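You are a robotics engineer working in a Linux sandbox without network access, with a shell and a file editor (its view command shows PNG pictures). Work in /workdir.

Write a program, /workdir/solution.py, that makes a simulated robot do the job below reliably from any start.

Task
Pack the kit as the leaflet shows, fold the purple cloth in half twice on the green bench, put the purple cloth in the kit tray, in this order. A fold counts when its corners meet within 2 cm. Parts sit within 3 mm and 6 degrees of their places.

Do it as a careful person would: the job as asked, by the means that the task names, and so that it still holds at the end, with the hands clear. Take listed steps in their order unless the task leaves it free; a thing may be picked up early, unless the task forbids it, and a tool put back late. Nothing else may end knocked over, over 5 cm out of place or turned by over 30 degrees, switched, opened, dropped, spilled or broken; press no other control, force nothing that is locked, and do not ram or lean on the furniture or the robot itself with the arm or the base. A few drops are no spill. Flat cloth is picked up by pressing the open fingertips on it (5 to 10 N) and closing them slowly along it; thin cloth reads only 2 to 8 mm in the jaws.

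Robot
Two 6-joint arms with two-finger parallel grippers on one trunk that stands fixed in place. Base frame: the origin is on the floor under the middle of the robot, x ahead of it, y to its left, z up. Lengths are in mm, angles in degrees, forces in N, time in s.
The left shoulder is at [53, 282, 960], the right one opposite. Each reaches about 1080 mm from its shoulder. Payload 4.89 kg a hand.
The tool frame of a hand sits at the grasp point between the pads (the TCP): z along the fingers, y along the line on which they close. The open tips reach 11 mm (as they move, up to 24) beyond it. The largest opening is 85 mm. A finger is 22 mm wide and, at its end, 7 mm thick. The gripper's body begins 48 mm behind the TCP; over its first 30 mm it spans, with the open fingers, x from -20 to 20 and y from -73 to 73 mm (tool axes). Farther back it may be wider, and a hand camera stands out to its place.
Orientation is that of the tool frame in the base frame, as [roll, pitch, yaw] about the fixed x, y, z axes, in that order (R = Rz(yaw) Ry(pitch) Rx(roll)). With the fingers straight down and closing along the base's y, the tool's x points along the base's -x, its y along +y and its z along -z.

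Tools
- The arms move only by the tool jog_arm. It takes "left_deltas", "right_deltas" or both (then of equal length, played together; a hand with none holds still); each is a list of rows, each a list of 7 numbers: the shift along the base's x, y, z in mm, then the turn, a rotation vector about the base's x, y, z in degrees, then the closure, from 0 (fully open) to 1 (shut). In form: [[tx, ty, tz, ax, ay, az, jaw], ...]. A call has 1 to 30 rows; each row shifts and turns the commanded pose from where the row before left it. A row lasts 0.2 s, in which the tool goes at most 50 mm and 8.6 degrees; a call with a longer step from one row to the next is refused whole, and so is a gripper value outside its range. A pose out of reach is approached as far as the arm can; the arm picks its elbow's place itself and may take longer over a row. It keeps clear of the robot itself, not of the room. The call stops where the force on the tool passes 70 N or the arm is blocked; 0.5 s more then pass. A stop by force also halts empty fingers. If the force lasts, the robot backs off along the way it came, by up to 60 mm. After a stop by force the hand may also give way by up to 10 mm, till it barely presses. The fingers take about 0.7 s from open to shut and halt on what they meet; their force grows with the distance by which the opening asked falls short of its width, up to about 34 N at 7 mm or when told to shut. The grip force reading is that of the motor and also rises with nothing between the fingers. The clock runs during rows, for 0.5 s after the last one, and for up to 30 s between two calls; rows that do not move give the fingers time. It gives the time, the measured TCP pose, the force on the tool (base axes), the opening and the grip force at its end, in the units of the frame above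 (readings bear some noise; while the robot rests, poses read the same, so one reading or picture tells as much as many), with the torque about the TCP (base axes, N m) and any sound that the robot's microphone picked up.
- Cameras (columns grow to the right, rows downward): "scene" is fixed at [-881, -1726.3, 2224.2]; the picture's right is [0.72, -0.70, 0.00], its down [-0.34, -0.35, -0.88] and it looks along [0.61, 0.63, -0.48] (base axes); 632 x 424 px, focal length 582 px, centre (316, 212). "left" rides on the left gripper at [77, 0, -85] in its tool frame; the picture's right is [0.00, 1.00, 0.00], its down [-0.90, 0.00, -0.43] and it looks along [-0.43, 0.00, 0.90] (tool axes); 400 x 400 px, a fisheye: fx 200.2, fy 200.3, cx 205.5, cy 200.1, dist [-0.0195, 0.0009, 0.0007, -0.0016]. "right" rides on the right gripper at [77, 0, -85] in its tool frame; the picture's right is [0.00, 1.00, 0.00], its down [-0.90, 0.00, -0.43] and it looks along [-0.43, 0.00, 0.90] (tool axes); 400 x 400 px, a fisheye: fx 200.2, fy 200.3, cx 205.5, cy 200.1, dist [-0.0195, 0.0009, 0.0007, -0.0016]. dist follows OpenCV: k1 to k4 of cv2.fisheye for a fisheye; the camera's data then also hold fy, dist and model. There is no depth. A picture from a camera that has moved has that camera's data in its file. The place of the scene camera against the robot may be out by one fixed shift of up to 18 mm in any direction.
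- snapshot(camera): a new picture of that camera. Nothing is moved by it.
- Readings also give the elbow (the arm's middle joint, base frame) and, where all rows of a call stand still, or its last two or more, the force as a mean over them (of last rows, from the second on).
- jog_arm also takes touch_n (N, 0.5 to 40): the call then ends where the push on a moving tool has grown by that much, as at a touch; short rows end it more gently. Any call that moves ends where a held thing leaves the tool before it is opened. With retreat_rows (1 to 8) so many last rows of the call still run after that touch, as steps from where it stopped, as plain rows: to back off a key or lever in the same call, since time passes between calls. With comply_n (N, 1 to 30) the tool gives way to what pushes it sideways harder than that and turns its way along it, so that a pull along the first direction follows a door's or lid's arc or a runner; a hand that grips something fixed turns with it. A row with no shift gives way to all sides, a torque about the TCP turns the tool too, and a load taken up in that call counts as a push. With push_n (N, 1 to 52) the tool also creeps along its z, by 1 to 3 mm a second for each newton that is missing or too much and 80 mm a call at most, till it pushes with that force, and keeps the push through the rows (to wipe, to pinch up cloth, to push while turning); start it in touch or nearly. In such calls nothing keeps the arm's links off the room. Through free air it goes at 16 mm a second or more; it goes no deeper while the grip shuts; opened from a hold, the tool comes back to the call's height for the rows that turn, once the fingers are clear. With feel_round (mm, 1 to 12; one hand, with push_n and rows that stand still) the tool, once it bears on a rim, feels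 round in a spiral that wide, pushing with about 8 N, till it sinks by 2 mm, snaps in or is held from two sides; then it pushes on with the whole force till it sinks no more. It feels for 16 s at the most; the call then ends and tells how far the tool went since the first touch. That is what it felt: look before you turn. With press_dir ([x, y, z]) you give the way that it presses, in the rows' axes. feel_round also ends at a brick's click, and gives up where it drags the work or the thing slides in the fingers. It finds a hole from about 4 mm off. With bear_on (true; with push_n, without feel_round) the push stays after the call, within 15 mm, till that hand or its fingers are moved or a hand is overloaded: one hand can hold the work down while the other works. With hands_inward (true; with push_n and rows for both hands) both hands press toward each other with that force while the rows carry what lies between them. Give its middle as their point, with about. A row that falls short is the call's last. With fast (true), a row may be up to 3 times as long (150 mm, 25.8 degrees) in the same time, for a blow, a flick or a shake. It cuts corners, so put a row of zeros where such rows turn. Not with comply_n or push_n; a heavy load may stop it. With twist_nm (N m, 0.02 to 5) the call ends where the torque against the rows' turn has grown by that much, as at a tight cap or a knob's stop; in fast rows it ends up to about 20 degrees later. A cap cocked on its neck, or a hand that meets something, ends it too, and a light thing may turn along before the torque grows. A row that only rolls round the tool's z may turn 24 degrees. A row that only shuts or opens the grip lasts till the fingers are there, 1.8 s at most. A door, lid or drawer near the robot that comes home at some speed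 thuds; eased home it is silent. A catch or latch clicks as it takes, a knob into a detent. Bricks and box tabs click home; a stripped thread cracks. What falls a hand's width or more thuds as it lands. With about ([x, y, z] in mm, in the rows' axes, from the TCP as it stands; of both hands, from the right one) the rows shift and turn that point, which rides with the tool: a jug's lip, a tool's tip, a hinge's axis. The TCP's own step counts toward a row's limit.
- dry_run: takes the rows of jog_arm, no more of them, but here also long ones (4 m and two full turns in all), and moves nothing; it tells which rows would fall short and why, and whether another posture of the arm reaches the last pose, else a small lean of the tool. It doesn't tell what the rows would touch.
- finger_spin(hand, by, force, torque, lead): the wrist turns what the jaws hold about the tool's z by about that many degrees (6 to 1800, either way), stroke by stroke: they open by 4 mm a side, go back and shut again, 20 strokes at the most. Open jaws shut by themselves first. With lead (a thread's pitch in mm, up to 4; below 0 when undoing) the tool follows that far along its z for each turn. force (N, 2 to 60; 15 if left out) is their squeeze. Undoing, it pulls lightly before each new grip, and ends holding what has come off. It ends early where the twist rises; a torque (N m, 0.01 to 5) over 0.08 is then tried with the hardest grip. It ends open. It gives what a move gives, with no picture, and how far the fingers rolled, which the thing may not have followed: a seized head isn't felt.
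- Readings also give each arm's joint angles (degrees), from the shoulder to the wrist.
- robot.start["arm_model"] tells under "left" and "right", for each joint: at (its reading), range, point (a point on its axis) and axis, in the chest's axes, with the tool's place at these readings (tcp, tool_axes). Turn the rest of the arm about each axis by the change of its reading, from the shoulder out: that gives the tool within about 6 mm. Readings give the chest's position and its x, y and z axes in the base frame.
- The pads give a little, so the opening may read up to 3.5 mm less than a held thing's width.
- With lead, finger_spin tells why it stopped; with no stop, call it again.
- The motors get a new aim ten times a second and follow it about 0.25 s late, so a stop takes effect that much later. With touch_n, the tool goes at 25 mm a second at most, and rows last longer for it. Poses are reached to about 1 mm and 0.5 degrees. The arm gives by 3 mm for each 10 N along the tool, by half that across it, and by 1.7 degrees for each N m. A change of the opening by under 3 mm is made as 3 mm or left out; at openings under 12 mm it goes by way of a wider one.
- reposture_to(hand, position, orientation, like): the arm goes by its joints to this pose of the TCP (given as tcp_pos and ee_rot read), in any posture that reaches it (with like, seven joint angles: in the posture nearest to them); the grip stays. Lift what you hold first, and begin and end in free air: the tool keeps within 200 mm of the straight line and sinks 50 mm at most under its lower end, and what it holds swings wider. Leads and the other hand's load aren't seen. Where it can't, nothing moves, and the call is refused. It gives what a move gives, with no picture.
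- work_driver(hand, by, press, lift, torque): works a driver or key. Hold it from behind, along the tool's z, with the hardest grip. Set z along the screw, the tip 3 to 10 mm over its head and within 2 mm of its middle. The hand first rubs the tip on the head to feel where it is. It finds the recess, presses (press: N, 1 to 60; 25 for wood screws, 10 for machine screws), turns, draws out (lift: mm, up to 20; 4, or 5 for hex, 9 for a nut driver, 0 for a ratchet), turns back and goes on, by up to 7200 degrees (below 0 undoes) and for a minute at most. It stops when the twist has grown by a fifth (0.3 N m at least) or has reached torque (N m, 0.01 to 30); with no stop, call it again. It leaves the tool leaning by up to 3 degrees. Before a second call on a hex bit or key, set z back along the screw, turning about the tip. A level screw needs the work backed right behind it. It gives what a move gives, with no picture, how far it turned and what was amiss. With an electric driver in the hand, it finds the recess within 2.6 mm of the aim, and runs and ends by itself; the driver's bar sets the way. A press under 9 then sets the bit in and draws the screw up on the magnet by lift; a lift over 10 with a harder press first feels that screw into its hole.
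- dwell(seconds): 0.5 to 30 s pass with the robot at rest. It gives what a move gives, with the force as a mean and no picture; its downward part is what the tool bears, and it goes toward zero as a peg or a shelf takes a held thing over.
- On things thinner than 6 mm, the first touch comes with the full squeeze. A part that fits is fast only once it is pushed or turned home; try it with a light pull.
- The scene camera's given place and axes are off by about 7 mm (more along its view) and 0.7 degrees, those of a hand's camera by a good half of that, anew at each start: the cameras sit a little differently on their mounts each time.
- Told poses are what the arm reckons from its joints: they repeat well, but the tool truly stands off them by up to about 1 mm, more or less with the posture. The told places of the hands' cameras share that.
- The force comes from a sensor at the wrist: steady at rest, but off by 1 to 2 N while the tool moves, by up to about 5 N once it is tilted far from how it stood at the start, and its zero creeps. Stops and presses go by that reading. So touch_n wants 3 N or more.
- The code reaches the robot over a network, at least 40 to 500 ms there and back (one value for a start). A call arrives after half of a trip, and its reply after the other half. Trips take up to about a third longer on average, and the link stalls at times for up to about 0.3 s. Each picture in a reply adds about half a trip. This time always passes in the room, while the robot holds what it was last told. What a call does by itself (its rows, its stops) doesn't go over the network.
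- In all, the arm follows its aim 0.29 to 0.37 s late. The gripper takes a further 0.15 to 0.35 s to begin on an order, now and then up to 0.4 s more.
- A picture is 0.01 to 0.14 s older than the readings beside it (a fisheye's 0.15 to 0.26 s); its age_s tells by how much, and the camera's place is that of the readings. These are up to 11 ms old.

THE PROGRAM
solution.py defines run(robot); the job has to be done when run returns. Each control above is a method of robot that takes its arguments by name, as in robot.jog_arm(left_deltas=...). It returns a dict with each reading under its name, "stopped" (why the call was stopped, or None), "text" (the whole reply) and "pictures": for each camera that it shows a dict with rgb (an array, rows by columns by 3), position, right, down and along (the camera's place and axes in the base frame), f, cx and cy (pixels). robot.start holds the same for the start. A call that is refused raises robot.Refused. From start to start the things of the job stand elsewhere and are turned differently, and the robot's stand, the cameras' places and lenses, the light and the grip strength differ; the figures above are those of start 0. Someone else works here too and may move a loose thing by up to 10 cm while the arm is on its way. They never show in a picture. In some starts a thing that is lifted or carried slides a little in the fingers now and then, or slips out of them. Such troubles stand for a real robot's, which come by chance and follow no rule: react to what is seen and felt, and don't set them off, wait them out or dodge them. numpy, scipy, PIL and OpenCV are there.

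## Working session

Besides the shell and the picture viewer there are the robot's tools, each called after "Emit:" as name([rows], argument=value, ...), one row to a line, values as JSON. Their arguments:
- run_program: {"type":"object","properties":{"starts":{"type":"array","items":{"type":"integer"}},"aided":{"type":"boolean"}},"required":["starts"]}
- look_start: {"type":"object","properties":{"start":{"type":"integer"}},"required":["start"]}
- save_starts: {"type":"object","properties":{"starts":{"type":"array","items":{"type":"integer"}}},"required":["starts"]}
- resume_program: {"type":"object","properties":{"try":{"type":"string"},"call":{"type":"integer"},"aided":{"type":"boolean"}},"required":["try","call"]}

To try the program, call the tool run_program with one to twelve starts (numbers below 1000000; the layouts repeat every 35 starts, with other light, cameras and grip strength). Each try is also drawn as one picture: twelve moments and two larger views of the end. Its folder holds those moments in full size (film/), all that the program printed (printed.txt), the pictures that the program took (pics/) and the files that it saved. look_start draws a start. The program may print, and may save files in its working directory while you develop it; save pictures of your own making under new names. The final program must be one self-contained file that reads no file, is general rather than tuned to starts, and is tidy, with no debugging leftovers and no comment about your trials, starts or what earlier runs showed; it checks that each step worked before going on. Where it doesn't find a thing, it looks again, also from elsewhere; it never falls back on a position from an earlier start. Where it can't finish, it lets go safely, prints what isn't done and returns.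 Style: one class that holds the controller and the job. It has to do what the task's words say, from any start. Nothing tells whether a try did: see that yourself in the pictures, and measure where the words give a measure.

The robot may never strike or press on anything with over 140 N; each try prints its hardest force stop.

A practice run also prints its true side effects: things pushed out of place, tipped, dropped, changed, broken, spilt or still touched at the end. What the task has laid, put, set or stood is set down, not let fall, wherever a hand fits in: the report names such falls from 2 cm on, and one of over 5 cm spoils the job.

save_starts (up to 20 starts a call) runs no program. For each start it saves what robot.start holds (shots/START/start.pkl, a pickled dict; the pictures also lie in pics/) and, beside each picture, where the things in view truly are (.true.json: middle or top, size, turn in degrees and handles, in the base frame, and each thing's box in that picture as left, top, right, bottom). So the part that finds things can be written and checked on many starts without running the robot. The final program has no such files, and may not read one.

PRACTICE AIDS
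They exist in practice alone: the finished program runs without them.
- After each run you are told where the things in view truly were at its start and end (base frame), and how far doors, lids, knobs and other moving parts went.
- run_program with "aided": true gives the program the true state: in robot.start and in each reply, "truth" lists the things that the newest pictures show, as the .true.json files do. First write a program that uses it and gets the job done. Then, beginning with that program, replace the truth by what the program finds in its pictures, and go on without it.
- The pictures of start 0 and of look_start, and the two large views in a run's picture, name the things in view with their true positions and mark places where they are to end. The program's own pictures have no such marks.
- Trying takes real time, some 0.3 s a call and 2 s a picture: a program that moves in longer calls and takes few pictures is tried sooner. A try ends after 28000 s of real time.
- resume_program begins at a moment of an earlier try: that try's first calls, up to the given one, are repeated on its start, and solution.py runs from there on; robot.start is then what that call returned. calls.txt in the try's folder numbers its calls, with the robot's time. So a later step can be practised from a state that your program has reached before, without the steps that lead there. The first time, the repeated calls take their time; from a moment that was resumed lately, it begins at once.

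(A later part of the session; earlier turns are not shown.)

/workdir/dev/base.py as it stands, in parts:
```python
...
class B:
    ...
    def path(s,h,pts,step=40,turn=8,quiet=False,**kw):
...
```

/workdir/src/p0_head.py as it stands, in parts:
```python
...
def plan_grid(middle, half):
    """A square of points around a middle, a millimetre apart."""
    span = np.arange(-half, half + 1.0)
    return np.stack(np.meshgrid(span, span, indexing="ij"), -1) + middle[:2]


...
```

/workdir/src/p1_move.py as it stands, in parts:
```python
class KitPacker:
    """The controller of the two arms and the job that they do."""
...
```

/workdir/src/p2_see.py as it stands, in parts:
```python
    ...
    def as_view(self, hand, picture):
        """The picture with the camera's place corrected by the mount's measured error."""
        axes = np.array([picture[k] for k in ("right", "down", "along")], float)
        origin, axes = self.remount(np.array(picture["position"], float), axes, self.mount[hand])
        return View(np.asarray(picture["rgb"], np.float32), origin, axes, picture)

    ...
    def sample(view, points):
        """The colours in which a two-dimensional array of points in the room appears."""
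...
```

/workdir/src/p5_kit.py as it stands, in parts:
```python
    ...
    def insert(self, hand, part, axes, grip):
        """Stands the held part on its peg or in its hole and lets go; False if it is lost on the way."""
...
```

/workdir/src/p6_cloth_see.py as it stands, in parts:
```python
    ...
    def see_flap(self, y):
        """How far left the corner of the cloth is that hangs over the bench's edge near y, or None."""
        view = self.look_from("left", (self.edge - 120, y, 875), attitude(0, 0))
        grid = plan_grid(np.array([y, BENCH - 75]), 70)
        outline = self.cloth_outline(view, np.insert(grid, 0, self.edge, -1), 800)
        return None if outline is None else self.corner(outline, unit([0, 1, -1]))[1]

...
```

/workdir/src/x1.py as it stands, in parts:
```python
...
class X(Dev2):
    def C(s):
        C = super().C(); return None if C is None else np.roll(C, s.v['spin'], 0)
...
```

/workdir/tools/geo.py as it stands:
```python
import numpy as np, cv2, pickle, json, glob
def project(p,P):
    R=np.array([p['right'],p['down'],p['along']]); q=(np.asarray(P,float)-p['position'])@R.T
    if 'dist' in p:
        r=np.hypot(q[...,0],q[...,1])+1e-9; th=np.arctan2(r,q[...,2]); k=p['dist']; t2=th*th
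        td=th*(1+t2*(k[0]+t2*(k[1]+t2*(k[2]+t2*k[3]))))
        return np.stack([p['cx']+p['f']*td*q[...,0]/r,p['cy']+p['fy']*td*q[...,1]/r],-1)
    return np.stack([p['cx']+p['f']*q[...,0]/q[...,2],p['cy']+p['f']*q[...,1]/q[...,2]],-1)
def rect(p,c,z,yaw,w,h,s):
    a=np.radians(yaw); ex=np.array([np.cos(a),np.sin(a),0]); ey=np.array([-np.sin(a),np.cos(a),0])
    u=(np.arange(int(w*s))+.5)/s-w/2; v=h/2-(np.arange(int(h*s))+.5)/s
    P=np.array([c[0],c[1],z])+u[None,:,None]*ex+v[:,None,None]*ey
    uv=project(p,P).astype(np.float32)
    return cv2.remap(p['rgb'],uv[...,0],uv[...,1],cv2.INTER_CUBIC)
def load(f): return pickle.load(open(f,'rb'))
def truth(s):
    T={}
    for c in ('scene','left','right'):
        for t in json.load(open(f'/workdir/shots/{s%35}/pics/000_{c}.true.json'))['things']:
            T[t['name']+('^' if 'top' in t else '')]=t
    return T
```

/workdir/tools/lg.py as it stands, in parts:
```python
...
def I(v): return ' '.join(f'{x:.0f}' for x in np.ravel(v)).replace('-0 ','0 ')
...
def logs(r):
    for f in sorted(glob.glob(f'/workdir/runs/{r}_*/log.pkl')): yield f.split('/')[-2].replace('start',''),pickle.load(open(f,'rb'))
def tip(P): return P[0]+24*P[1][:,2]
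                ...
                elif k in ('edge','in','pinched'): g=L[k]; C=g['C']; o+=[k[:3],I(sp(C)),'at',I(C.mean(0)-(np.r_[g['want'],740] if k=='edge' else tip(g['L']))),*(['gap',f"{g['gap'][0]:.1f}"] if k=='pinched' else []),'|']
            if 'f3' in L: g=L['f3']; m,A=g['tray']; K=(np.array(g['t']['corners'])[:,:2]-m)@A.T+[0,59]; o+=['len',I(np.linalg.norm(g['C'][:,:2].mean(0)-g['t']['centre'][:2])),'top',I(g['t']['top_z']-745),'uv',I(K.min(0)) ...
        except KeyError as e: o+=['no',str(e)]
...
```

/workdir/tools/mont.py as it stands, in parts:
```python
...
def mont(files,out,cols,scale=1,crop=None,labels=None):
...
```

Emit:
run_program(starts=[6,10,3,8,14,16,21,25,26,28,31,12], aided=true)

```text
start 6: the program ran to its end; ended at 289 s after 143 calls; force stops 0; side effects: none; picture: runs/056_start6/film.png
truly, at the start (base frame, mm): kit tray middle [830.0, 59.0, 769.0], turned -89.0 degrees; short black spool middle [931.0, -146.0, 766.0], turned 156.0 degrees; short red spool middle [837.0, -202.0, 766.0], turned 90.0 degrees; short teal spool middle [833.0, -123.0, 766.0], turned -69.0 degrees; short purple spool middle [706.0, -272.0, 766.0], turned 120.0 degrees; short white spool middle [929.0, -294.0, 766.0], turned -123.0 degrees; yellow bead tube middle [694.0, -192.0, 768.0], turned 175.0 degrees; pink bead tube middle [945.0, -220.0, 768.0], turned -1.0 degrees; blue bead tube middle [753.0, -367.0, 768.0], turned 132.0 degrees; orange bead tube middle [704.0, -147.0, 768.0], turned 87.0 degrees; green bead tube middle [764.0, -269.0, 768.0], turned -136.0 degrees; purple cloth middle [851.0, 364.0, 741.0], its own corners [[701.0, 489.0, 741.0], [724.0, 231.0, 741.0], [986.0, 245.0, 741.0], [966.0, 504.0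, 741.0]], 100% lying open; green bench top [925.0, 260.0, 740.0], turned -90.0 degrees; kit tray top [771.0, 58.0, 745.0], turned -89.0 degrees
truly, at the end (base frame, mm): kit tray middle [830.0, 59.0, 769.0], turned -89.0 degrees; short black spool middle [931.0, -146.0, 766.0], turned 156.0 degrees; short red spool middle [837.0, -202.0, 766.0], turned 90.0 degrees; short teal spool middle [833.0, -123.0, 766.0], turned -69.0 degrees; short purple spool middle [706.0, -272.0, 766.0], turned 120.0 degrees; short white spool middle [929.0, -294.0, 766.0], turned -123.0 degrees; yellow bead tube middle [694.0, -192.0, 768.0], turned 175.0 degrees; pink bead tube middle [945.0, -220.0, 768.0], turned -1.0 degrees; blue bead tube middle [753.0, -367.0, 768.0], turned 132.0 degrees; orange bead tube middle [704.0, -147.0, 768.0], turned 87.0 degrees; green bead tube middle [764.0, -269.0, 768.0], turned -136.0 degrees; purple cloth middle [770.0, 63.0, 749.0], its own corners [[706.0, 117.0, 746.0], [705.0, 109.0, 746.0], [717.0, 127.0, 747.0], [699.0, 107.0, 746.0]], 27% lying open; green bench top [925.0, 260.0, 740.0], turned -90.0 degrees; kit tray top [771.0, 58.0, 745.0], turned -89.0 degrees; class kit leaflet middle [1103.0, -100.0, 873.0], turned -90.0 degrees
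f2 21    #132 REACH
f3 27

start 10: the program ran to its end; ended at 269 s after 144 calls; force stops 0; side effects: none; picture: runs/056_start10/film.png
truly, at the start (base frame, mm): kit tray middle [791.0, 38.0, 769.0], turned -93.0 degrees; short black spool middle [895.0, -338.0, 766.0], turned 108.0 degrees; short red spool middle [867.0, -175.0, 766.0], turned 143.0 degrees; short teal spool middle [695.0, -344.0, 766.0], turned 77.0 degrees; short purple spool middle [648.0, -268.0, 766.0], turned 132.0 degrees; short white spool middle [841.0, -240.0, 766.0], turned 33.0 degrees; yellow bead tube middle [751.0, -342.0, 768.0], turned 59.0 degrees; pink bead tube middle [799.0, -136.0, 768.0], turned 101.0 degrees; blue bead tube middle [728.0, -138.0, 768.0], turned -158.0 degrees; orange bead tube middle [622.0, -151.0, 768.0], turned 170.0 degrees; green bead tube middle [780.0, -206.0, 768.0], turned 111.0 degrees; purple cloth middle [824.0, 363.0, 741.0], its own corners [[697.0, 511.0, 741.0], [677.0, 252.0, 741.0], [939.0, 225.0, 741.0], [960.0, 484.0, 741.0]], 100% lying open; green bench top [875.0, 260.0, 740.0], turned -90.0 degrees; kit tray top [732.0, 41.0, 745.0], turned -93.0 degrees
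truly, at the end (base frame, mm): kit tray middle [791.0, 38.0, 769.0], turned -93.0 degrees; short black spool middle [895.0, -338.0, 766.0], turned 108.0 degrees; short red spool middle [867.0, -175.0, 766.0], turned 143.0 degrees; short teal spool middle [695.0, -344.0, 766.0], turned 77.0 degrees; short purple spool middle [648.0, -268.0, 766.0], turned 132.0 degrees; short white spool middle [841.0, -240.0, 766.0], turned 33.0 degrees; yellow bead tube middle [751.0, -342.0, 768.0], turned 59.0 degrees; pink bead tube middle [799.0, -136.0, 768.0], turned 101.0 degrees; blue bead tube middle [728.0, -138.0, 768.0], turned -158.0 degrees; orange bead tube middle [622.0, -151.0, 768.0], turned 170.0 degrees; green bead tube middle [780.0, -206.0, 768.0], turned 111.0 degrees; purple cloth middle [735.0, 42.0, 749.0], its own corners [[669.0, 101.0, 746.0], [673.0, 90.0, 748.0], [685.0, 93.0, 748.0], [675.0, 92.0, 748.0]], 26% lying open; green bench top [875.0, 260.0, 740.0], turned -90.0 degrees; kit tray top [732.0, 41.0, 745.0], turned -93.0 degrees; class kit leaflet middle [1053.0, -100.0, 873.0], turned -90.0 degrees
f2 17 f3 18

start 3: the program ran to its end; ended at 294 s after 151 calls; force stops 0; side effects: none; picture: runs/056_start3/film.png
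truly, at the start (base frame, mm): kit tray middle [780.0, 107.0, 769.0], turned -92.0 degrees; short black spool middle [815.0, -190.0, 766.0], turned 113.0 degrees; short red spool middle [784.0, -66.0, 766.0], turned 127.0 degrees; short teal spool middle [698.0, -227.0, 766.0], turned -17.0 degrees; short purple spool middle [847.0, -83.0, 766.0], turned 129.0 degrees; short white spool middle [766.0, -130.0, 766.0], turned -72.0 degrees; yellow bead tube middle [904.0, -166.0, 768.0], turned 63.0 degrees; pink bead tube middle [843.0, -263.0, 768.0], turned -50.0 degrees; blue bead tube middle [669.0, -52.0, 768.0], turned 122.0 degrees; orange bead tube middle [636.0, -245.0, 768.0], turned -24.0 degrees; green bead tube middle [847.0, -136.0, 768.0], turned 96.0 degrees; purple cloth middle [833.0, 392.0, 741.0], its own corners [[661.0, 483.0, 741.0], [736.0, 234.0, 741.0], [990.0, 305.0, 741.0], [916.0, 553.0, 741.0]], 100% lying open; green bench top [875.0, 310.0, 740.0], turned -90.0 degrees; kit tray top [721.0, 109.0, 745.0], turned -92.0 degrees
truly, at the end (base frame, mm): kit tray middle [780.0, 107.0, 769.0], turned -92.0 degrees; short black spool middle [815.0, -190.0, 766.0], turned 113.0 degrees; short red spool middle [784.0, -66.0, 766.0], turned 127.0 degrees; short teal spool middle [698.0, -227.0, 766.0], turned -17.0 degrees; short purple spool middle [847.0, -83.0, 766.0], turned 129.0 degrees; short white spool middle [766.0, -130.0, 766.0], turned -72.0 degrees; yellow bead tube middle [904.0, -166.0, 768.0], turned 63.0 degrees; pink bead tube middle [843.0, -263.0, 768.0], turned -50.0 degrees; blue bead tube middle [669.0, -52.0, 768.0], turned 122.0 degrees; orange bead tube middle [636.0, -245.0, 768.0], turned -24.0 degrees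; green bead tube middle [847.0, -136.0, 768.0], turned 96.0 degrees; purple cloth middle [728.0, 104.0, 749.0], its own corners [[665.0, 169.0, 746.0], [664.0, 165.0, 747.0], [672.0, 164.0, 751.0], [676.0, 156.0, 751.0]], 28% lying open; green bench top [875.0, 310.0, 740.0], turned -90.0 degrees; kit tray top [721.0, 109.0, 745.0], turned -92.0 degrees; class kit leaflet middle [1053.0, -50.0, 873.0], turned -90.0 degrees
f2 17 f3 18

start 8: the program ran to its end; ended at 317 s after 148 calls; force stops 0; side effects: none; picture: runs/056_start8/film.png
truly, at the start (base frame, mm): kit tray middle [781.0, 61.0, 769.0], turned -91.0 degrees; short black spool middle [764.0, -240.0, 766.0], turned 116.0 degrees; short red spool middle [798.0, -104.0, 766.0], turned 16.0 degrees; short teal spool middle [669.0, -225.0, 766.0], turned 117.0 degrees; short purple spool middle [672.0, -334.0, 766.0], turned 88.0 degrees; short white spool middle [890.0, -168.0, 766.0], turned -74.0 degrees; yellow bead tube middle [719.0, -325.0, 768.0], turned 85.0 degrees; pink bead tube middle [872.0, -106.0, 768.0], turned -141.0 degrees; blue bead tube middle [799.0, -158.0, 768.0], turned -10.0 degrees; orange bead tube middle [688.0, -98.0, 768.0], turned -77.0 degrees; green bead tube middle [789.0, -343.0, 768.0], turned 167.0 degrees; purple cloth middle [849.0, 367.0, 741.0], its own corners [[759.0, 540.0, 741.0], [679.0, 293.0, 741.0], [928.0, 205.0, 741.0], [1009.0, 452.0, 741.0]], 100% lying open; green bench top [875.0, 260.0, 740.0], turned -90.0 degrees; kit tray top [722.0, 62.0, 745.0], turned -91.0 degrees
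truly, at the end (base frame, mm): kit tray middle [781.0, 61.0, 769.0], turned -91.0 degrees; short black spool middle [764.0, -240.0, 766.0], turned 116.0 degrees; short red spool middle [798.0, -104.0, 766.0], turned 16.0 degrees; short teal spool middle [669.0, -225.0, 766.0], turned 117.0 degrees; short purple spool middle [672.0, -334.0, 766.0], turned 88.0 degrees; short white spool middle [890.0, -168.0, 766.0], turned -74.0 degrees; yellow bead tube middle [719.0, -325.0, 768.0], turned 85.0 degrees; pink bead tube middle [872.0, -106.0, 768.0], turned -141.0 degrees; blue bead tube middle [799.0, -158.0, 768.0], turned -10.0 degrees; orange bead tube middle [688.0, -98.0, 768.0], turned -77.0 degrees; green bead tube middle [789.0, -343.0, 768.0], turned 167.0 degrees; purple cloth middle [722.0, 62.0, 750.0], its own corners [[668.0, 133.0, 747.0], [671.0, 119.0, 747.0], [669.0, 125.0, 751.0], [657.0, 111.0, 746.0]], 27% lying open; green bench top [875.0, 260.0, 740.0], turned -90.0 degrees; kit tray top [722.0, 62.0, 745.0], turned -91.0 degrees; class kit leaflet middle [1044.0, -106.0, 873.0], turned -89.0 degrees
f2 15 f3 25

start 14: the program ran to its end; ended at 267 s after 152 calls; force stops 0; side effects: none; picture: runs/056_start14/film.png
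truly, at the start (base frame, mm): kit tray middle [772.0, 44.0, 769.0], turned -100.0 degrees; short black spool middle [847.0, -203.0, 766.0], turned 176.0 degrees; short red spool middle [694.0, -265.0, 766.0], turned 50.0 degrees; short teal spool middle [904.0, -302.0, 766.0], turned -45.0 degrees; short purple spool middle [842.0, -143.0, 766.0], turned -133.0 degrees; short white spool middle [654.0, -327.0, 766.0], turned 8.0 degrees; yellow bead tube middle [749.0, -264.0, 768.0], turned 109.0 degrees; pink bead tube middle [798.0, -281.0, 768.0], turned -26.0 degrees; blue bead tube middle [760.0, -161.0, 768.0], turned -152.0 degrees; orange bead tube middle [675.0, -194.0, 768.0], turned 180.0 degrees; green bead tube middle [748.0, -218.0, 768.0], turned -75.0 degrees; purple cloth middle [783.0, 332.0, 741.0], its own corners [[637.0, 463.0, 741.0], [650.0, 203.0, 741.0], [914.0, 210.0, 741.0], [902.0, 470.0, 741.0]], 100% lying open; green bench top [875.0, 260.0, 740.0], turned -90.0 degrees; kit tray top [714.0, 54.0, 745.0], turned -100.0 degrees
truly, at the end (base frame, mm): kit tray middle [772.0, 44.0, 769.0], turned -100.0 degrees; short black spool middle [847.0, -203.0, 766.0], turned 176.0 degrees; short red spool middle [694.0, -265.0, 766.0], turned 50.0 degrees; short teal spool middle [904.0, -302.0, 766.0], turned -45.0 degrees; short purple spool middle [842.0, -143.0, 766.0], turned -133.0 degrees; short white spool middle [654.0, -327.0, 766.0], turned 8.0 degrees; yellow bead tube middle [749.0, -264.0, 768.0], turned 109.0 degrees; pink bead tube middle [798.0, -281.0, 768.0], turned -26.0 degrees; blue bead tube middle [760.0, -161.0, 768.0], turned -152.0 degrees; orange bead tube middle [675.0, -194.0, 768.0], turned 180.0 degrees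; green bead tube middle [748.0, -218.0, 768.0], turned -75.0 degrees; purple cloth middle [716.0, 54.0, 749.0], its own corners [[672.0, 125.0, 746.0], [674.0, 115.0, 747.0], [664.0, 119.0, 747.0], [658.0, 111.0, 747.0]], 28% lying open; green bench top [875.0, 260.0, 740.0], turned -90.0 degrees; kit tray top [714.0, 54.0, 745.0], turned -100.0 degrees; class kit leaflet middle [1053.0, -100.0, 873.0], turned -90.0 degrees
f2 12 f3 20

start 16: the program ran to its end; ended at 267 s after 151 calls; force stops 0; side effects: none; picture: runs/056_start16/film.png
truly, at the start (base frame, mm): kit tray middle [771.0, 57.0, 769.0], turned -93.0 degrees; short black spool middle [679.0, -389.0, 766.0], turned -165.0 degrees; short red spool middle [847.0, -363.0, 766.0], turned -14.0 degrees; short teal spool middle [888.0, -219.0, 766.0], turned 130.0 degrees; short purple spool middle [709.0, -250.0, 766.0], turned -6.0 degrees; short white spool middle [763.0, -189.0, 766.0], turned 174.0 degrees; yellow bead tube middle [875.0, -96.0, 768.0], turned 176.0 degrees; pink bead tube middle [765.0, -124.0, 768.0], turned -41.0 degrees; blue bead tube middle [656.0, -328.0, 768.0], turned 0.0 degrees; orange bead tube middle [819.0, -274.0, 768.0], turned 81.0 degrees; green bead tube middle [653.0, -129.0, 768.0], turned 29.0 degrees; purple cloth middle [777.0, 360.0, 741.0], its own corners [[657.0, 514.0, 741.0], [624.0, 256.0, 741.0], [884.0, 216.0, 741.0], [917.0, 471.0, 741.0]], 100% lying open; green bench top [875.0, 260.0, 740.0], turned -90.0 degrees; kit tray top [712.0, 60.0, 745.0], turned -93.0 degrees; class kit leaflet middle [1053.0, -100.0, 873.0], turned -90.0 degrees
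truly, at the end (base frame, mm): kit tray middle [771.0, 57.0, 769.0], turned -93.0 degrees; short black spool middle [679.0, -389.0, 766.0], turned -165.0 degrees; short red spool middle [847.0, -363.0, 766.0], turned -14.0 degrees; short teal spool middle [888.0, -219.0, 766.0], turned 130.0 degrees; short purple spool middle [709.0, -250.0, 766.0], turned -6.0 degrees; short white spool middle [763.0, -189.0, 766.0], turned 174.0 degrees; yellow bead tube middle [875.0, -96.0, 768.0], turned 176.0 degrees; pink bead tube middle [765.0, -124.0, 768.0], turned -41.0 degrees; blue bead tube middle [656.0, -328.0, 768.0], turned 0.0 degrees; orange bead tube middle [819.0, -274.0, 768.0], turned 81.0 degrees; green bead tube middle [653.0, -129.0, 768.0], turned 29.0 degrees; purple cloth middle [713.0, 63.0, 749.0], its own corners [[650.0, 119.0, 746.0], [652.0, 104.0, 746.0], [657.0, 123.0, 749.0], [651.0, 110.0, 748.0]], 27% lying open; green bench top [875.0, 260.0, 740.0], turned -90.0 degrees; kit tray top [712.0, 60.0, 745.0], turned -93.0 degrees; class kit leaflet middle [1053.0, -100.0, 873.0], turned -90.0 degrees
f2 21 f3 20

start 21: the program ran to its end; ended at 300 s after 149 calls; force stops 0; side effects: none; picture: runs/056_start21/film.png
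truly, at the start (base frame, mm): kit tray middle [772.0, 56.0, 769.0], turned -94.0 degrees; short black spool middle [687.0, -272.0, 766.0], turned 71.0 degrees; short red spool middle [807.0, -346.0, 766.0], turned 11.0 degrees; short teal spool middle [834.0, -208.0, 766.0], turned 9.0 degrees; short purple spool middle [638.0, -180.0, 766.0], turned 80.0 degrees; short white spool middle [645.0, -344.0, 766.0], turned -116.0 degrees; yellow bead tube middle [753.0, -266.0, 768.0], turned -42.0 degrees; pink bead tube middle [795.0, -103.0, 768.0], turned -164.0 degrees; blue bead tube middle [888.0, -270.0, 768.0], turned 97.0 degrees; orange bead tube middle [848.0, -114.0, 768.0], turned 116.0 degrees; green bead tube middle [749.0, -113.0, 768.0], turned 20.0 degrees; purple cloth middle [789.0, 372.0, 741.0], its own corners [[635.0, 491.0, 741.0], [666.0, 233.0, 741.0], [929.0, 259.0, 741.0], [898.0, 516.0, 741.0]], 100% lying open; green bench top [875.0, 260.0, 740.0], turned -90.0 degrees; kit tray top [713.0, 61.0, 745.0], turned -94.0 degrees
truly, at the end (base frame, mm): kit tray middle [772.0, 56.0, 769.0], turned -94.0 degrees; short black spool middle [687.0, -272.0, 766.0], turned 71.0 degrees; short red spool middle [807.0, -346.0, 766.0], turned 11.0 degrees; short teal spool middle [834.0, -208.0, 766.0], turned 9.0 degrees; short purple spool middle [638.0, -180.0, 766.0], turned 80.0 degrees; short white spool middle [645.0, -344.0, 766.0], turned -116.0 degrees; yellow bead tube middle [753.0, -266.0, 768.0], turned -42.0 degrees; pink bead tube middle [795.0, -103.0, 768.0], turned -164.0 degrees; blue bead tube middle [888.0, -270.0, 768.0], turned 97.0 degrees; orange bead tube middle [848.0, -114.0, 768.0], turned 116.0 degrees; green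 bead tube middle [749.0, -113.0, 768.0], turned 20.0 degrees; purple cloth middle [719.0, 58.0, 750.0], its own corners [[649.0, 119.0, 746.0], [655.0, 113.0, 751.0], [669.0, 120.0, 749.0], [668.0, 110.0, 752.0]], 27% lying open; green bench top [875.0, 260.0, 740.0], turned -90.0 degrees; kit tray top [713.0, 61.0, 745.0], turned -94.0 degrees; class kit leaflet middle [1053.0, -100.0, 873.0], turned -90.0 degrees
f2 14 f3 22

start 25: the program ran to its end; ended at 316 s after 143 calls; force stops 0; side effects: none; picture: runs/056_start25/film.png
truly, at the start (base frame, mm): kit tray middle [821.0, 39.0, 769.0], turned -92.0 degrees; short black spool middle [845.0, -254.0, 766.0], turned 76.0 degrees; short red spool middle [821.0, -130.0, 766.0], turned 60.0 degrees; short teal spool middle [925.0, -278.0, 766.0], turned 150.0 degrees; short purple spool middle [829.0, -193.0, 766.0], turned -101.0 degrees; short white spool middle [766.0, -347.0, 766.0], turned -102.0 degrees; yellow bead tube middle [710.0, -299.0, 768.0], turned 76.0 degrees; pink bead tube middle [741.0, -187.0, 768.0], turned 136.0 degrees; blue bead tube middle [758.0, -289.0, 768.0], turned 88.0 degrees; orange bead tube middle [758.0, -125.0, 768.0], turned -109.0 degrees; green bead tube middle [838.0, -311.0, 768.0], turned 94.0 degrees; purple cloth middle [806.0, 372.0, 741.0], its own corners [[666.0, 508.0, 741.0], [669.0, 247.0, 741.0], [933.0, 244.0, 741.0], [931.0, 503.0, 741.0]], 100% lying open; green bench top [925.0, 260.0, 740.0], turned -90.0 degrees; kit tray top [762.0, 41.0, 745.0], turned -92.0 degrees
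truly, at the end (base frame, mm): kit tray middle [821.0, 39.0, 769.0], turned -92.0 degrees; short black spool middle [845.0, -254.0, 766.0], turned 76.0 degrees; short red spool middle [821.0, -130.0, 766.0], turned 60.0 degrees; short teal spool middle [925.0, -278.0, 766.0], turned 150.0 degrees; short purple spool middle [829.0, -193.0, 766.0], turned -101.0 degrees; short white spool middle [766.0, -347.0, 766.0], turned -102.0 degrees; yellow bead tube middle [710.0, -299.0, 768.0], turned 76.0 degrees; pink bead tube middle [741.0, -187.0, 768.0], turned 136.0 degrees; blue bead tube middle [758.0, -289.0, 768.0], turned 88.0 degrees; orange bead tube middle [758.0, -125.0, 768.0], turned -109.0 degrees; green bead tube middle [838.0, -311.0, 768.0], turned 94.0 degrees; purple cloth middle [765.0, 39.0, 750.0], its own corners [[704.0, 92.0, 746.0], [707.0, 85.0, 747.0], [709.0, 89.0, 748.0], [699.0, 90.0, 747.0]], 27% lying open; green bench top [925.0, 260.0, 740.0], turned -90.0 degrees; kit tray top [762.0, 41.0, 745.0], turned -92.0 degrees; class kit leaflet middle [1087.0, -81.0, 873.0], turned -89.0 degrees
f2 16    #132 REACH
f3 10

start 26: the program ran to its end; ended at 292 s after 149 calls; force stops 0; side effects: none; picture: runs/056_start26/film.png
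truly, at the start (base frame, mm): kit tray middle [792.0, 72.0, 769.0], turned -91.0 degrees; short black spool middle [847.0, -342.0, 766.0], turned 3.0 degrees; short red spool middle [835.0, -100.0, 766.0], turned 125.0 degrees; short teal spool middle [784.0, -304.0, 766.0], turned -161.0 degrees; short purple spool middle [697.0, -116.0, 766.0], turned 178.0 degrees; short white spool middle [779.0, -223.0, 766.0], turned 129.0 degrees; yellow bead tube middle [626.0, -179.0, 768.0], turned 83.0 degrees; pink bead tube middle [645.0, -104.0, 768.0], turned -179.0 degrees; blue bead tube middle [857.0, -191.0, 768.0], turned -115.0 degrees; orange bead tube middle [642.0, -333.0, 768.0], turned 106.0 degrees; green bead tube middle [808.0, -152.0, 768.0], turned -95.0 degrees; purple cloth middle [856.0, 343.0, 741.0], its own corners [[727.0, 489.0, 741.0], [710.0, 229.0, 741.0], [972.0, 206.0, 741.0], [991.0, 465.0, 741.0]], 100% lying open; green bench top [875.0, 260.0, 740.0], turned -90.0 degrees; kit tray top [733.0, 74.0, 745.0], turned -91.0 degrees
truly, at the end (base frame, mm): kit tray middle [792.0, 72.0, 769.0], turned -91.0 degrees; short black spool middle [847.0, -342.0, 766.0], turned 3.0 degrees; short red spool middle [835.0, -100.0, 766.0], turned 125.0 degrees; short teal spool middle [784.0, -304.0, 766.0], turned -161.0 degrees; short purple spool middle [697.0, -116.0, 766.0], turned 178.0 degrees; short white spool middle [779.0, -223.0, 766.0], turned 129.0 degrees; yellow bead tube middle [626.0, -179.0, 768.0], turned 83.0 degrees; pink bead tube middle [645.0, -104.0, 768.0], turned -179.0 degrees; blue bead tube middle [857.0, -191.0, 768.0], turned -115.0 degrees; orange bead tube middle [642.0, -333.0, 768.0], turned 106.0 degrees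; green bead tube middle [808.0, -152.0, 768.0], turned -95.0 degrees; purple cloth middle [732.0, 71.0, 750.0], its own corners [[673.0, 137.0, 746.0], [681.0, 125.0, 747.0], [678.0, 133.0, 748.0], [670.0, 120.0, 748.0]], 26% lying open; green bench top [875.0, 260.0, 740.0], turned -90.0 degrees; kit tray top [733.0, 74.0, 745.0], turned -91.0 degrees; class kit leaflet middle [1053.0, -100.0, 873.0], turned -90.0 degrees
f2 12 f3 17

start 28: the program ran to its end; ended at 256 s after 142 calls; force stops 0; side effects: none; picture: runs/056_start28/film.png
truly, at the start (base frame, mm): kit tray middle [817.0, 42.0, 769.0], turned -87.0 degrees; short black spool middle [734.0, -169.0, 766.0], turned 91.0 degrees; short red spool middle [718.0, -326.0, 766.0], turned -90.0 degrees; short teal spool middle [951.0, -136.0, 766.0], turned 151.0 degrees; short purple spool middle [865.0, -199.0, 766.0], turned -1.0 degrees; short white spool middle [854.0, -283.0, 766.0], turned 102.0 degrees; yellow bead tube middle [839.0, -131.0, 768.0], turned -171.0 degrees; pink bead tube middle [788.0, -224.0, 768.0], turned 101.0 degrees; blue bead tube middle [695.0, -277.0, 768.0], turned -68.0 degrees; orange bead tube middle [762.0, -111.0, 768.0], turned 171.0 degrees; green bead tube middle [909.0, -249.0, 768.0], turned 141.0 degrees; purple cloth middle [864.0, 376.0, 741.0], its own corners [[743.0, 529.0, 741.0], [712.0, 271.0, 741.0], [973.0, 233.0, 741.0], [1005.0, 491.0, 741.0]], 100% lying open; green bench top [925.0, 260.0, 740.0], turned -90.0 degrees; kit tray top [758.0, 39.0, 745.0], turned -87.0 degrees
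truly, at the end (base frame, mm): kit tray middle [817.0, 42.0, 769.0], turned -87.0 degrees; short black spool middle [734.0, -169.0, 766.0], turned 91.0 degrees; short red spool middle [718.0, -326.0, 766.0], turned -90.0 degrees; short teal spool middle [951.0, -136.0, 766.0], turned 151.0 degrees; short purple spool middle [865.0, -199.0, 766.0], turned -1.0 degrees; short white spool middle [854.0, -283.0, 766.0], turned 102.0 degrees; yellow bead tube middle [839.0, -131.0, 768.0], turned -171.0 degrees; pink bead tube middle [788.0, -224.0, 768.0], turned 101.0 degrees; blue bead tube middle [695.0, -277.0, 768.0], turned -68.0 degrees; orange bead tube middle [762.0, -111.0, 768.0], turned 171.0 degrees; green bead tube middle [909.0, -249.0, 768.0], turned 141.0 degrees; purple cloth middle [761.0, 44.0, 751.0], its own corners [[703.0, 97.0, 761.0], [710.0, 91.0, 760.0], [702.0, 98.0, 764.0], [699.0, 93.0, 764.0]], 26% lying open; green bench top [925.0, 260.0, 740.0], turned -90.0 degrees; kit tray top [758.0, 39.0, 745.0], turned -87.0 degrees; class kit leaflet middle [1092.0, -60.0, 873.0], turned -91.0 degrees
f2 11    #131 REACH
f3 12

start 31: the program ran to its end; ended at 272 s after 147 calls; force stops 0; side effects: none; picture: runs/056_start31/film.png
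truly, at the start (base frame, mm): kit tray middle [815.0, 64.0, 769.0], turned 85.0 degrees; short black spool middle [781.0, -122.0, 766.0], turned 81.0 degrees; short red spool middle [871.0, -189.0, 766.0], turned -40.0 degrees; short teal spool middle [752.0, -213.0, 766.0], turned 163.0 degrees; short purple spool middle [761.0, -299.0, 766.0], turned -76.0 degrees; short white spool middle [894.0, -336.0, 766.0], turned 95.0 degrees; yellow bead tube middle [958.0, -102.0, 768.0], turned 110.0 degrees; pink bead tube middle [828.0, -313.0, 768.0], turned 161.0 degrees; blue bead tube middle [953.0, -168.0, 768.0], turned -77.0 degrees; orange bead tube middle [863.0, -132.0, 768.0], turned -77.0 degrees; green bead tube middle [726.0, -102.0, 768.0], turned -80.0 degrees; purple cloth middle [816.0, 399.0, 741.0], its own corners [[676.0, 536.0, 741.0], [677.0, 276.0, 741.0], [941.0, 271.0, 741.0], [941.0, 530.0, 741.0]], 100% lying open; green bench top [925.0, 260.0, 740.0], turned -90.0 degrees; kit tray top [874.0, 59.0, 745.0], turned 85.0 degrees
truly, at the end (base frame, mm): kit tray middle [816.0, 66.0, 769.0], turned 85.0 degrees; short black spool middle [781.0, -122.0, 766.0], turned 81.0 degrees; short red spool middle [871.0, -189.0, 766.0], turned -40.0 degrees; short teal spool middle [752.0, -213.0, 766.0], turned 163.0 degrees; short purple spool middle [761.0, -299.0, 766.0], turned -76.0 degrees; short white spool middle [894.0, -336.0, 766.0], turned 95.0 degrees; yellow bead tube middle [958.0, -102.0, 768.0], turned 110.0 degrees; pink bead tube middle [828.0, -313.0, 768.0], turned 161.0 degrees; blue bead tube middle [953.0, -168.0, 768.0], turned -77.0 degrees; orange bead tube middle [863.0, -132.0, 768.0], turned -77.0 degrees;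 green bead tube middle [726.0, -102.0, 768.0], turned -80.0 degrees; purple cloth middle [859.0, 97.0, 757.0], its own corners [[803.0, 144.0, 772.0], [803.0, 137.0, 757.0], [813.0, 146.0, 747.0], [802.0, 141.0, 756.0]], 24% lying open; green bench top [925.0, 260.0, 740.0], turned -90.0 degrees; kit tray top [875.0, 60.0, 745.0], turned 85.0 degrees; class kit leaflet middle [1093.0, -144.0, 873.0], turned -88.0 degrees
f2 21    #136 REACH
   #137 REACH
   #145 REACH
f3 27

start 12: the program ran to its end; ended at 278 s after 145 calls; force stops 0; side effects: none; picture: runs/056_start12/film.png
truly, at the start (base frame, mm): kit tray middle [835.0, 112.0, 769.0], turned -92.0 degrees; short black spool middle [750.0, -233.0, 766.0], turned 18.0 degrees; short red spool middle [928.0, -169.0, 766.0], turned -122.0 degrees; short teal spool middle [708.0, -45.0, 766.0], turned 86.0 degrees; short purple spool middle [872.0, -255.0, 766.0], turned -27.0 degrees; short white spool middle [798.0, -87.0, 766.0], turned -110.0 degrees; yellow bead tube middle [697.0, -111.0, 768.0], turned -39.0 degrees; pink bead tube middle [820.0, -145.0, 768.0], turned -135.0 degrees; blue bead tube middle [691.0, -239.0, 768.0], turned 149.0 degrees; orange bead tube middle [956.0, -106.0, 768.0], turned -80.0 degrees; green bead tube middle [748.0, -137.0, 768.0], turned 0.0 degrees; purple cloth middle [848.0, 364.0, 741.0], its own corners [[701.0, 492.0, 741.0], [717.0, 233.0, 741.0], [981.0, 244.0, 741.0], [965.0, 502.0, 741.0]], 100% lying open; green bench top [925.0, 310.0, 740.0], turned -90.0 degrees; kit tray top [776.0, 114.0, 745.0], turned -92.0 degrees
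truly, at the end (base frame, mm): kit tray middle [835.0, 112.0, 769.0], turned -92.0 degrees; short black spool middle [750.0, -233.0, 766.0], turned 18.0 degrees; short red spool middle [928.0, -169.0, 766.0], turned -122.0 degrees; short teal spool middle [708.0, -45.0, 766.0], turned 86.0 degrees; short purple spool middle [872.0, -255.0, 766.0], turned -27.0 degrees; short white spool middle [798.0, -87.0, 766.0], turned -110.0 degrees; yellow bead tube middle [697.0, -111.0, 768.0], turned -39.0 degrees; pink bead tube middle [820.0, -145.0, 768.0], turned -135.0 degrees; blue bead tube middle [691.0, -239.0, 768.0], turned 149.0 degrees; orange bead tube middle [956.0, -106.0, 768.0], turned -80.0 degrees; green bead tube middle [748.0, -137.0, 768.0], turned 0.0 degrees; purple cloth middle [780.0, 110.0, 750.0], its own corners [[721.0, 170.0, 746.0], [725.0, 159.0, 747.0], [719.0, 170.0, 747.0], [714.0, 162.0, 747.0]], 29% lying open; green bench top [925.0, 310.0, 740.0], turned -90.0 degrees; kit tray top [776.0, 114.0, 745.0], turned -92.0 degrees; class kit leaflet middle [1103.0, -38.0, 873.0], turned -90.0 degrees
f2 11 f3 13
```

```bash
cd /workdir; python tools/lg.py carry 056 | sed 's/{.*path[^}]*}//' | cut -c1-300; python tools/lg.py fold 056 | sed 's/{[^}]*}//' | cut -c1-300
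```

```text
056_10 {oh=28, L=22, zl=10, rel=16, arm=70} f2 17 D[1 7 -4 -5] T[-1 3 8 -9] z[4 0 1 1] | edg 17 at 9 -2 -2 | in 17 at -9 19 3 | pin 16 at -10 19 4 gap 2.6 | dow 16 | ope 13 | f3 18 D[-1 10 -1 -8] T[2 -1 5 -5] z[2 0 2 2] | len 79 top 26 uv -77 -66 65 74
056_10  gaps 17 17 17 17 f1 4 -7 | 4 -11 | flap err 3 | took -20 17 -15 | up -3 8 28 ferr 5 2 | laid 14 17 18 fmov 0 0 | open 22 17 7 | f2 21 27 -10 | top-bot 5 -10 03 -1 10 3 12 11 4 -1 = 17
056_12  gaps 16 16 16 16 f1 1 -7 | 0 -10 | flap err -7 | took -25 26 -13 | up -6 18 34 ferr 5 0 | laid 12 26 25 fmov 2 -0 | open 15 27 19 | f2 22 37 -12 | top-bot 5 4 03 -1 0 1 12 9 2 -1 = 11
056_14  gaps 16 19 16 19 f1 1 -4 | 3 -8 | flap err -7 | took -26 26 -14 | up -7 18 34 ferr 3 2 | laid 12 26 26 fmov 2 -1 | open 13 29 21 | f2 17 39 -11 | top-bot -2 10 03 0 1 1 12 8 2 0 = 12
056_16  gaps 17 17 17 17 f1 1 -11 | -1 -14 | flap err -1 | took -21 20 -12 | up -5 12 27 ferr 5 -1 | laid 12 20 20 fmov 0 0 | open 20 19 10 | f2 22 25 -11 | top-bot 8 -8 03 -4 9 2 12 13 -2 0 = 21
056_21  gaps 39 20 39 20 f1 -5 -12 | 0 -4 | flap err 6 | took -15 14 -12 | up -2 7 22 ferr 3 -1 | laid 12 14 15 fmov 2 -2 | open 16 14 8 | f2 18 20 -10 | top-bot 0 -10 03 -6 -1 1 12 7 0 0 = 14
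056_25  gaps 16 16 16 16 f1 2 -6 | 4 -8 | flap err 2 | took -18 17 -22 | up 0 4 33 ferr 4 4 | laid 22 16 19 fmov 1 0 | open 24 17 9 | f2 26 24 -12 | top-bot 10 -4 03 3 6 1 12 9 3 -1 = 16
056_26  gaps 20 20 20 20 f1 3 -5 | 4 -10 | flap err 0 | took -22 19 -14 | up -5 11 31 ferr 5 4 | laid 14 20 21 fmov 3 -1 | open 17 22 13 | f2 20 28 -12 | top-bot 1 0 03 -3 7 0 12 11 4 -1 = 12
056_28  gaps 15 15 15 15 f1 1 -5 | 3 -8 | flap err -6 | took -24 24 -11 | up -7 17 30 ferr 3 2 | laid 11 24 24 fmov -1 2 | open 12 29 20 | f2 15 42 -10 | top-bot 0 8 03 -2 3 0 12 7 3 -1 = 11
056_3  gaps 21 21 21 21 f1 -24 3 | 1 2 | flap err 10 | took -15 11 -18 | up 0 1 26 ferr 1 2 | laid 18 12 14 fmov 1 0 | open 19 13 8 | f2 20 19 -9 | top-bot -1 -10 03 -1 -9 3 12 3 -2 0 = 17
056_31  gaps 15 15 15 15 f1 7 -8 | 3 -9 | flap err 2 | took -20 17 -14 | up -3 10 28 ferr 6 2 | laid 15 18 20 fmov 0 0 | open 21 20 11 | f2 25 26 -12 | top-bot 10 -4 03 -6 12 2 12 10 1 -1 = 21
056_6  gaps 17 17 17 17 f1 3 -6 | 5 -10 | flap err 1 | took -21 19 -14 | up -3 11 29 ferr 5 2 | laid 13 19 20 fmov 0 0 | open 19 18 11 | f2 22 29 -11 | top-bot 8 -5 03 -12 15 2 12 11 5 -1 = 21
056_8  gaps 20 20 20 20 f1 4 -6 | 5 -9 | flap err -6 | took -23 23 -15 | up -5 14 33 ferr 5 3 | laid 14 23 24 fmov 2 0 | open 16 25 17 | f2 16 35 -10 | top-bot 0 6 03 -5 13 3 12 10 4 -1 = 15
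Traceback (most recent call last):
  File "/workdir/tools/lg.py", line 15, in <module>
    o=[n,str(diffv(L,[l for _,l in A])).replace("'",'').replace(': ','=')]
             ~~~~~^^^^^^^^^^^^^^^^^^^^
  File "/workdir/tools/lg.py", line 11, in diffv
    return {k:v for k,v in L['v'].items() if any(o['v'].get(k)!=v for o in all_)}
                                             ~~~^^^^^^^^^^^^^^^^^^^^^^^^^^^^^^^^
  File "/workdir/tools/lg.py", line 11, in <genexpr>
    return {k:v for k,v in L['v'].items() if any(o['v'].get(k)!=v for o in all_)}
                                                 ~^^^^^
IndexError: invalid index to scalar variable.
```

```bash
cd /workdir; sed -i "s/m,A=g\['tray'\]; K=(np.array(g\['t'\]\['corners'\])\[:,:2\]-m)@A.T/m,AX=g['tray']; K=(np.array(g['t']['corners'])[:,:2]-m)@AX.T/" tools/lg.py; python tools/lg.py carry 056 | sed 's/| in [^|]*//; s/uv.*//' | cut -c1-300; python tools/vb.py 260 6 $(ls -d runs/056_* | sed 's/runs.//' | tr '\n' ',' | sed 's/,$//') stow_cloth; cat tools/vb.py
```

```text
056_10 {oh=28, L=22, zl=10, rel=16, arm=70} f2 17 D[1 7 -4 -5] T[-1 3 8 -9] z[4 0 1 1] | edg 17 at 9 -2 -2 | pin 16 at -10 19 4 gap 2.6 | dow 16 | ope 13 | f3 18 D[-1 10 -1 -8] T[2 -1 5 -5] z[2 0 2 2] | len 79 top 26 
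056_12 {oh=28, L=22, zl=10, rel=16, arm=70} f2 11 D[3 1 -7 4] T[0 -2 3 -1] z[2 0 1 1] | edg 15 at 7 -5 -9 | pin 15 at -11 16 4 gap 2.4 | dow 15 | ope 16 | f3 13 D[2 2 -8 4] T[6 -4 1 -3] z[1 0 1 1] | len 82 top 23 
056_14 {oh=28, L=22, zl=10, rel=26, arm=70} f2 12 D[3 1 -6 3] T[5 -7 -2 4] z[2 0 0 1] | edg 13 at 10 1 -4 | pin 13 at -8 21 5 gap 2.9 | dow 14 | ope 21 | f3 20 D[0 3 -6 3] T[11 -9 -4 1] z[1 0 1 1] | len 80 top 23 
056_16 {oh=28, L=10, zl=10, rel=16, arm=70} f2 21 D[2 4 -5 -1] T[-1 0 10 -10] z[3 0 0 1] | edg 26 at 6 -4 -6 | pin 25 at -13 17 4 gap 2.7 | dow 25 | ope 22 | f3 20 D[-1 5 -6 2] T[4 -2 8 -10] z[2 0 0 3] | len 79 top 23 
056_21 {oh=28, L=32, zl=14, rel=16, arm=70} f2 14 D[-6 6 1 -1] T[-2 2 6 -5] z[4 0 0 3] | edg 15 at 9 -1 -2 | pin 13 at -9 20 4 gap 2.7 | dow 14 | ope 14 | f3 22 D[-9 10 2 -3] T[-1 5 5 -9] z[6 0 5 3] | len 82 top 25 
056_25 {oh=28, L=22, zl=10, rel=16, arm=70} f2 16 D[5 2 -6 -1] T[-4 3 7 -6] z[2 0 1 1] | edg 16 at 7 -8 -5 | pin 17 at -11 13 3 gap 2.3 | dow 15 | ope 14 | f3 10 D[5 2 -4 -3] T[3 -2 2 -3] z[1 0 1 2] | len 78 top 21 
056_26 {oh=28, L=10, zl=10, rel=16, arm=70} f2 12 D[2 5 -6 -1] T[4 -2 2 -4] z[1 0 1 1] | edg 12 at 7 0 -7 | pin 11 at -11 20 5 gap 3.2 | dow 13 | ope 14 | f3 17 D[-2 8 -7 1] T[10 -4 -1 -5] z[2 0 1 2] | len 81 top 24 
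056_28 {oh=28, L=22, zl=10, rel=16, arm=70} f2 11 D[3 0 -7 3] T[4 -4 -1 1] z[2 0 1 2] | edg 12 at 10 -1 -6 | pin 13 at -9 20 3 gap 2.9 | dow 12 | ope 13 | f3 12 D[2 2 -7 3] T[4 -1 -1 -1] z[4 1 0 4] | len 77 top 27 
056_3 {oh=28, L=22, zl=10, rel=26, arm=70} f2 17 D[-7 4 3 -1] T[-7 2 5 -1] z[6 0 0 3] | edg 16 at 7 -3 -2 | pin 11 at -11 17 5 gap 3.2 | dow 11 | ope 12 | f3 18 D[-10 7 5 -2] T[0 -1 3 -2] z[5 0 1 5] | len 84 top 19 
056_31 {oh=28, L=32, zl=14, rel=16, arm=70} f2 21 D[4 2 -6 0] T[1 2 8 -11] z[2 0 1 0] | edg 23 at 7 -3 -6 | pin 22 at -12 17 4 gap 3.0 | dow 24 | ope 28 | f3 27 D[2 3 -1 -3] T[3 0 5 -8] z[9 25 10 0] | len 70 top 33 
056_6 {oh=36, L=22, zl=10, rel=16, arm=62} f2 21 D[2 5 -7 -0] T[5 2 7 -14] z[2 0 1 0] | edg 22 at 13 1 -16 | pin 23 at -13 30 6 gap 2.9 | dow 21 | ope 26 | f3 27 D[1 2 -2 -0] T[11 -1 6 -16] z[0 0 0 1] | len 82 top 19 
056_8 {oh=36, L=22, zl=10, rel=16, arm=62} f2 15 D[4 3 -7 -1] T[9 -4 0 -4] z[5 0 1 2] | edg 15 at 14 2 -13 | pin 14 at -15 32 6 gap 2.8 | dow 14 | ope 22 | f3 25 D[-2 7 -5 0] T[14 -9 -1 -4] z[0 1 1 5] | len 82 top 26 
import sys,glob; sys.path[:0]=['/workdir/tools']
from geo import *; from mont import mont
# vb.py size cols run_start,... [tags]: zoom on the cloth in every picture, corners marked
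ims=[];labs=[]; h=int(sys.argv[1])//2
for s in sys.argv[3].split(','):
    for f in sorted(glob.glob(f'/workdir/runs/{s}/v*.pkl')):
        if sys.argv[4:] and not any(t in f.split('/')[-1] for t in sys.argv[4:]): continue
        p=load(f); t=[t for t in p['truth'] or [] if t['name']=='purple cloth']; labs.append(s[:3]+s[9:]+' '+f.split('/')[-1][5:-4])
        if not t: ims.append(cv2.resize(p['rgb'],(240,240))); continue
        C=np.array(t[0]['own_corners']); uv=project(p,C); c=project(p,np.array(t[0]['centre']))*.7+uv.mean(0)*.3
        k=np.clip(200*h/np.linalg.norm(np.array(t[0]['centre'])-p['position']),30,200); k=120/k
        M=np.array([[k,0,120-c[0]*k],[0,k,120-c[1]*k]]); im=cv2.warpAffine(p['rgb'],M,(240,240),flags=cv2.INTER_CUBIC)
        for q,col in zip(uv,((255,0,0),(0,255,0),(0,255,255),(255,255,0))): cv2.circle(im,tuple(int(v) for v in M@[*q,1]),2,col,-1)
        ims.append(np.ascontiguousarray(im[::-1,::-1]) if p['cam']=='right' else im)
mont(ims,'/workdir/tmp/a.png',int(sys.argv[2]),1,labels=labs)
```

View /workdir/tmp/a.png

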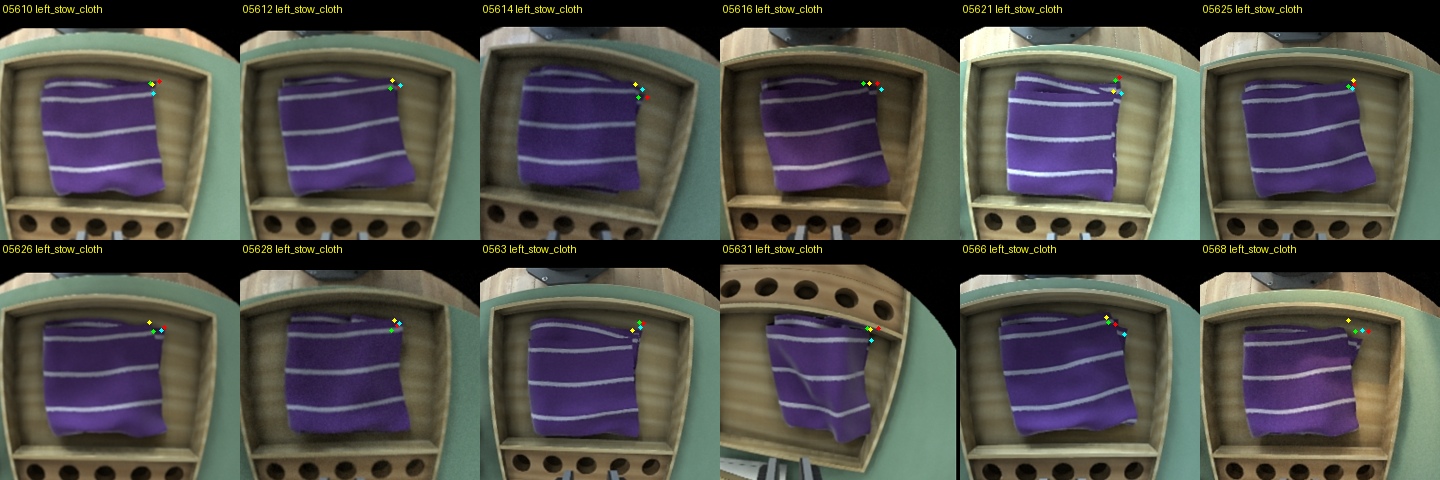

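```bash
cd /workdir; python - <<'E'
import sys,glob,pickle; sys.path[:0]=['/workdir/tools']
from geo import *; from mont import mont
from lg import *
R=[]
for n,L in logs('056'):
    def fr(k):
        g=L[k]; C=g['C']; M=C-C.mean(0); D=C[:,:2].mean(0)-g['t']['centre'][:2]; D/=np.linalg.norm(D); T=np.array([-D[1],D[0]])
        return np.c_[M[:,:2]@(D-T),M[:,:2]@(D+T)]/2**.5
    if n!='056_31': R.append([fr('f2'),fr('edge')-fr('f2'),fr('f3')-fr('edge')])
R=np.array(R)
for i,k in enumerate(('f2','f2>edge','edge>f3')): print(k,'mean',R[:,i].mean(0).round(1).tolist(),'sd',R[:,i].std(0).round(1).tolist())
sys.path.insert(0,'/workdir'); import solution as S
ims=[];labs=[]
for n,L in logs('056'):
    f=glob.glob(f'/workdir/runs/{n[:4]}start{n[4:]}/v*see_flap.pkl')[0]; p=pickle.load(open(f,'rb'))
    k=S.KitPacker.__new__(S.KitPacker); k.mount={'left':p['mount']}; v=k.as_view('left',p); E=L['flap']['E']; C=L['flap']['C']
    y=v.origin[1]; g=S.plan_grid(np.array([y-25,690]),70); im=k.sample(v,np.insert(g,0,E,-1))
    im=cv2.resize(np.clip(im,0,255).astype(np.uint8),None,fx=2.5,fy=2.5,interpolation=cv2.INTER_CUBIC).transpose(1,0,2)[::-1,::-1].copy()
    for c,col in zip(C[[0,3]],((255,0,0),(255,255,0))):
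        q=v.origin+(c-v.origin)*(E-v.origin[0])/(c[0]-v.origin[0]); cv2.circle(im,(int((y-25+70.5-q[1])*2.5),int((760.5-q[2])*2.5)),3,col,-1)
    cv2.line(im,(int((y+45.5-L['flap']['seen'])*2.5),0),(int((y+45.5-L['flap']['seen'])*2.5),350),(0,255,0),1)
    ims.append(im); labs.append(n[4:]); print(n,I(C[0]-[E,y,740]),'|',I(C[3]-[E,y,740]),'| far',I(C[1:3,0].mean()-E), 'tipz',I(tip(L['took']['L'])[2]-740))
mont(ims,'/workdir/tmp/a.png',4,1,labels=labs)
E
```

```text
f2 mean [[0.0, 1.5], [2.9, 2.0], [-6.0, -0.3], [3.1, -3.3]] sd [[2.7, 5.2], [1.6, 3.4], [2.9, 4.2], [2.8, 4.7]]
f2>edge mean [[-0.5, 1.7], [-0.6, -2.1], [-0.4, -0.5], [1.5, 0.9]] sd [[1.2, 1.3], [0.9, 1.4], [0.7, 0.6], [1.6, 1.2]]
edge>f3 mean [[-4.7, -0.1], [3.3, 1.9], [2.4, -0.4], [-1.0, -1.4]] sd [[1.8, 1.8], [1.8, 2.0], [1.3, 1.4], [1.2, 1.8]]
056_10 0 -2 -67 | -6 -10 -72 | far 196 tipz -51
056_12 -4 -4 -66 | -6 -5 -72 | far 196 tipz -53
056_14 -2 -2 -67 | -3 -4 -71 | far 198 tipz -52
056_16 -2 -4 -62 | -4 -5 -71 | far 199 tipz -52
056_21 0 1 -62 | -4 9 -69 | far 201 tipz -52
056_25 0 -4 -68 | -1 -7 -73 | far 197 tipz -52
056_26 2 1 -67 | -4 -6 -73 | far 196 tipz -53
056_28 0 1 -65 | -2 2 -70 | far 200 tipz -53
056_3 -2 -16 -76 | -2 4 -71 | far 195 tipz -53
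056_31 1 -1 -66 | -2 -7 -72 | far 197 tipz -52
056_6 -1 2 -67 | -3 0 -73 | far 197 tipz -52
056_8 3 -3 -67 | -5 -10 -72 | far 196 tipz -52
```

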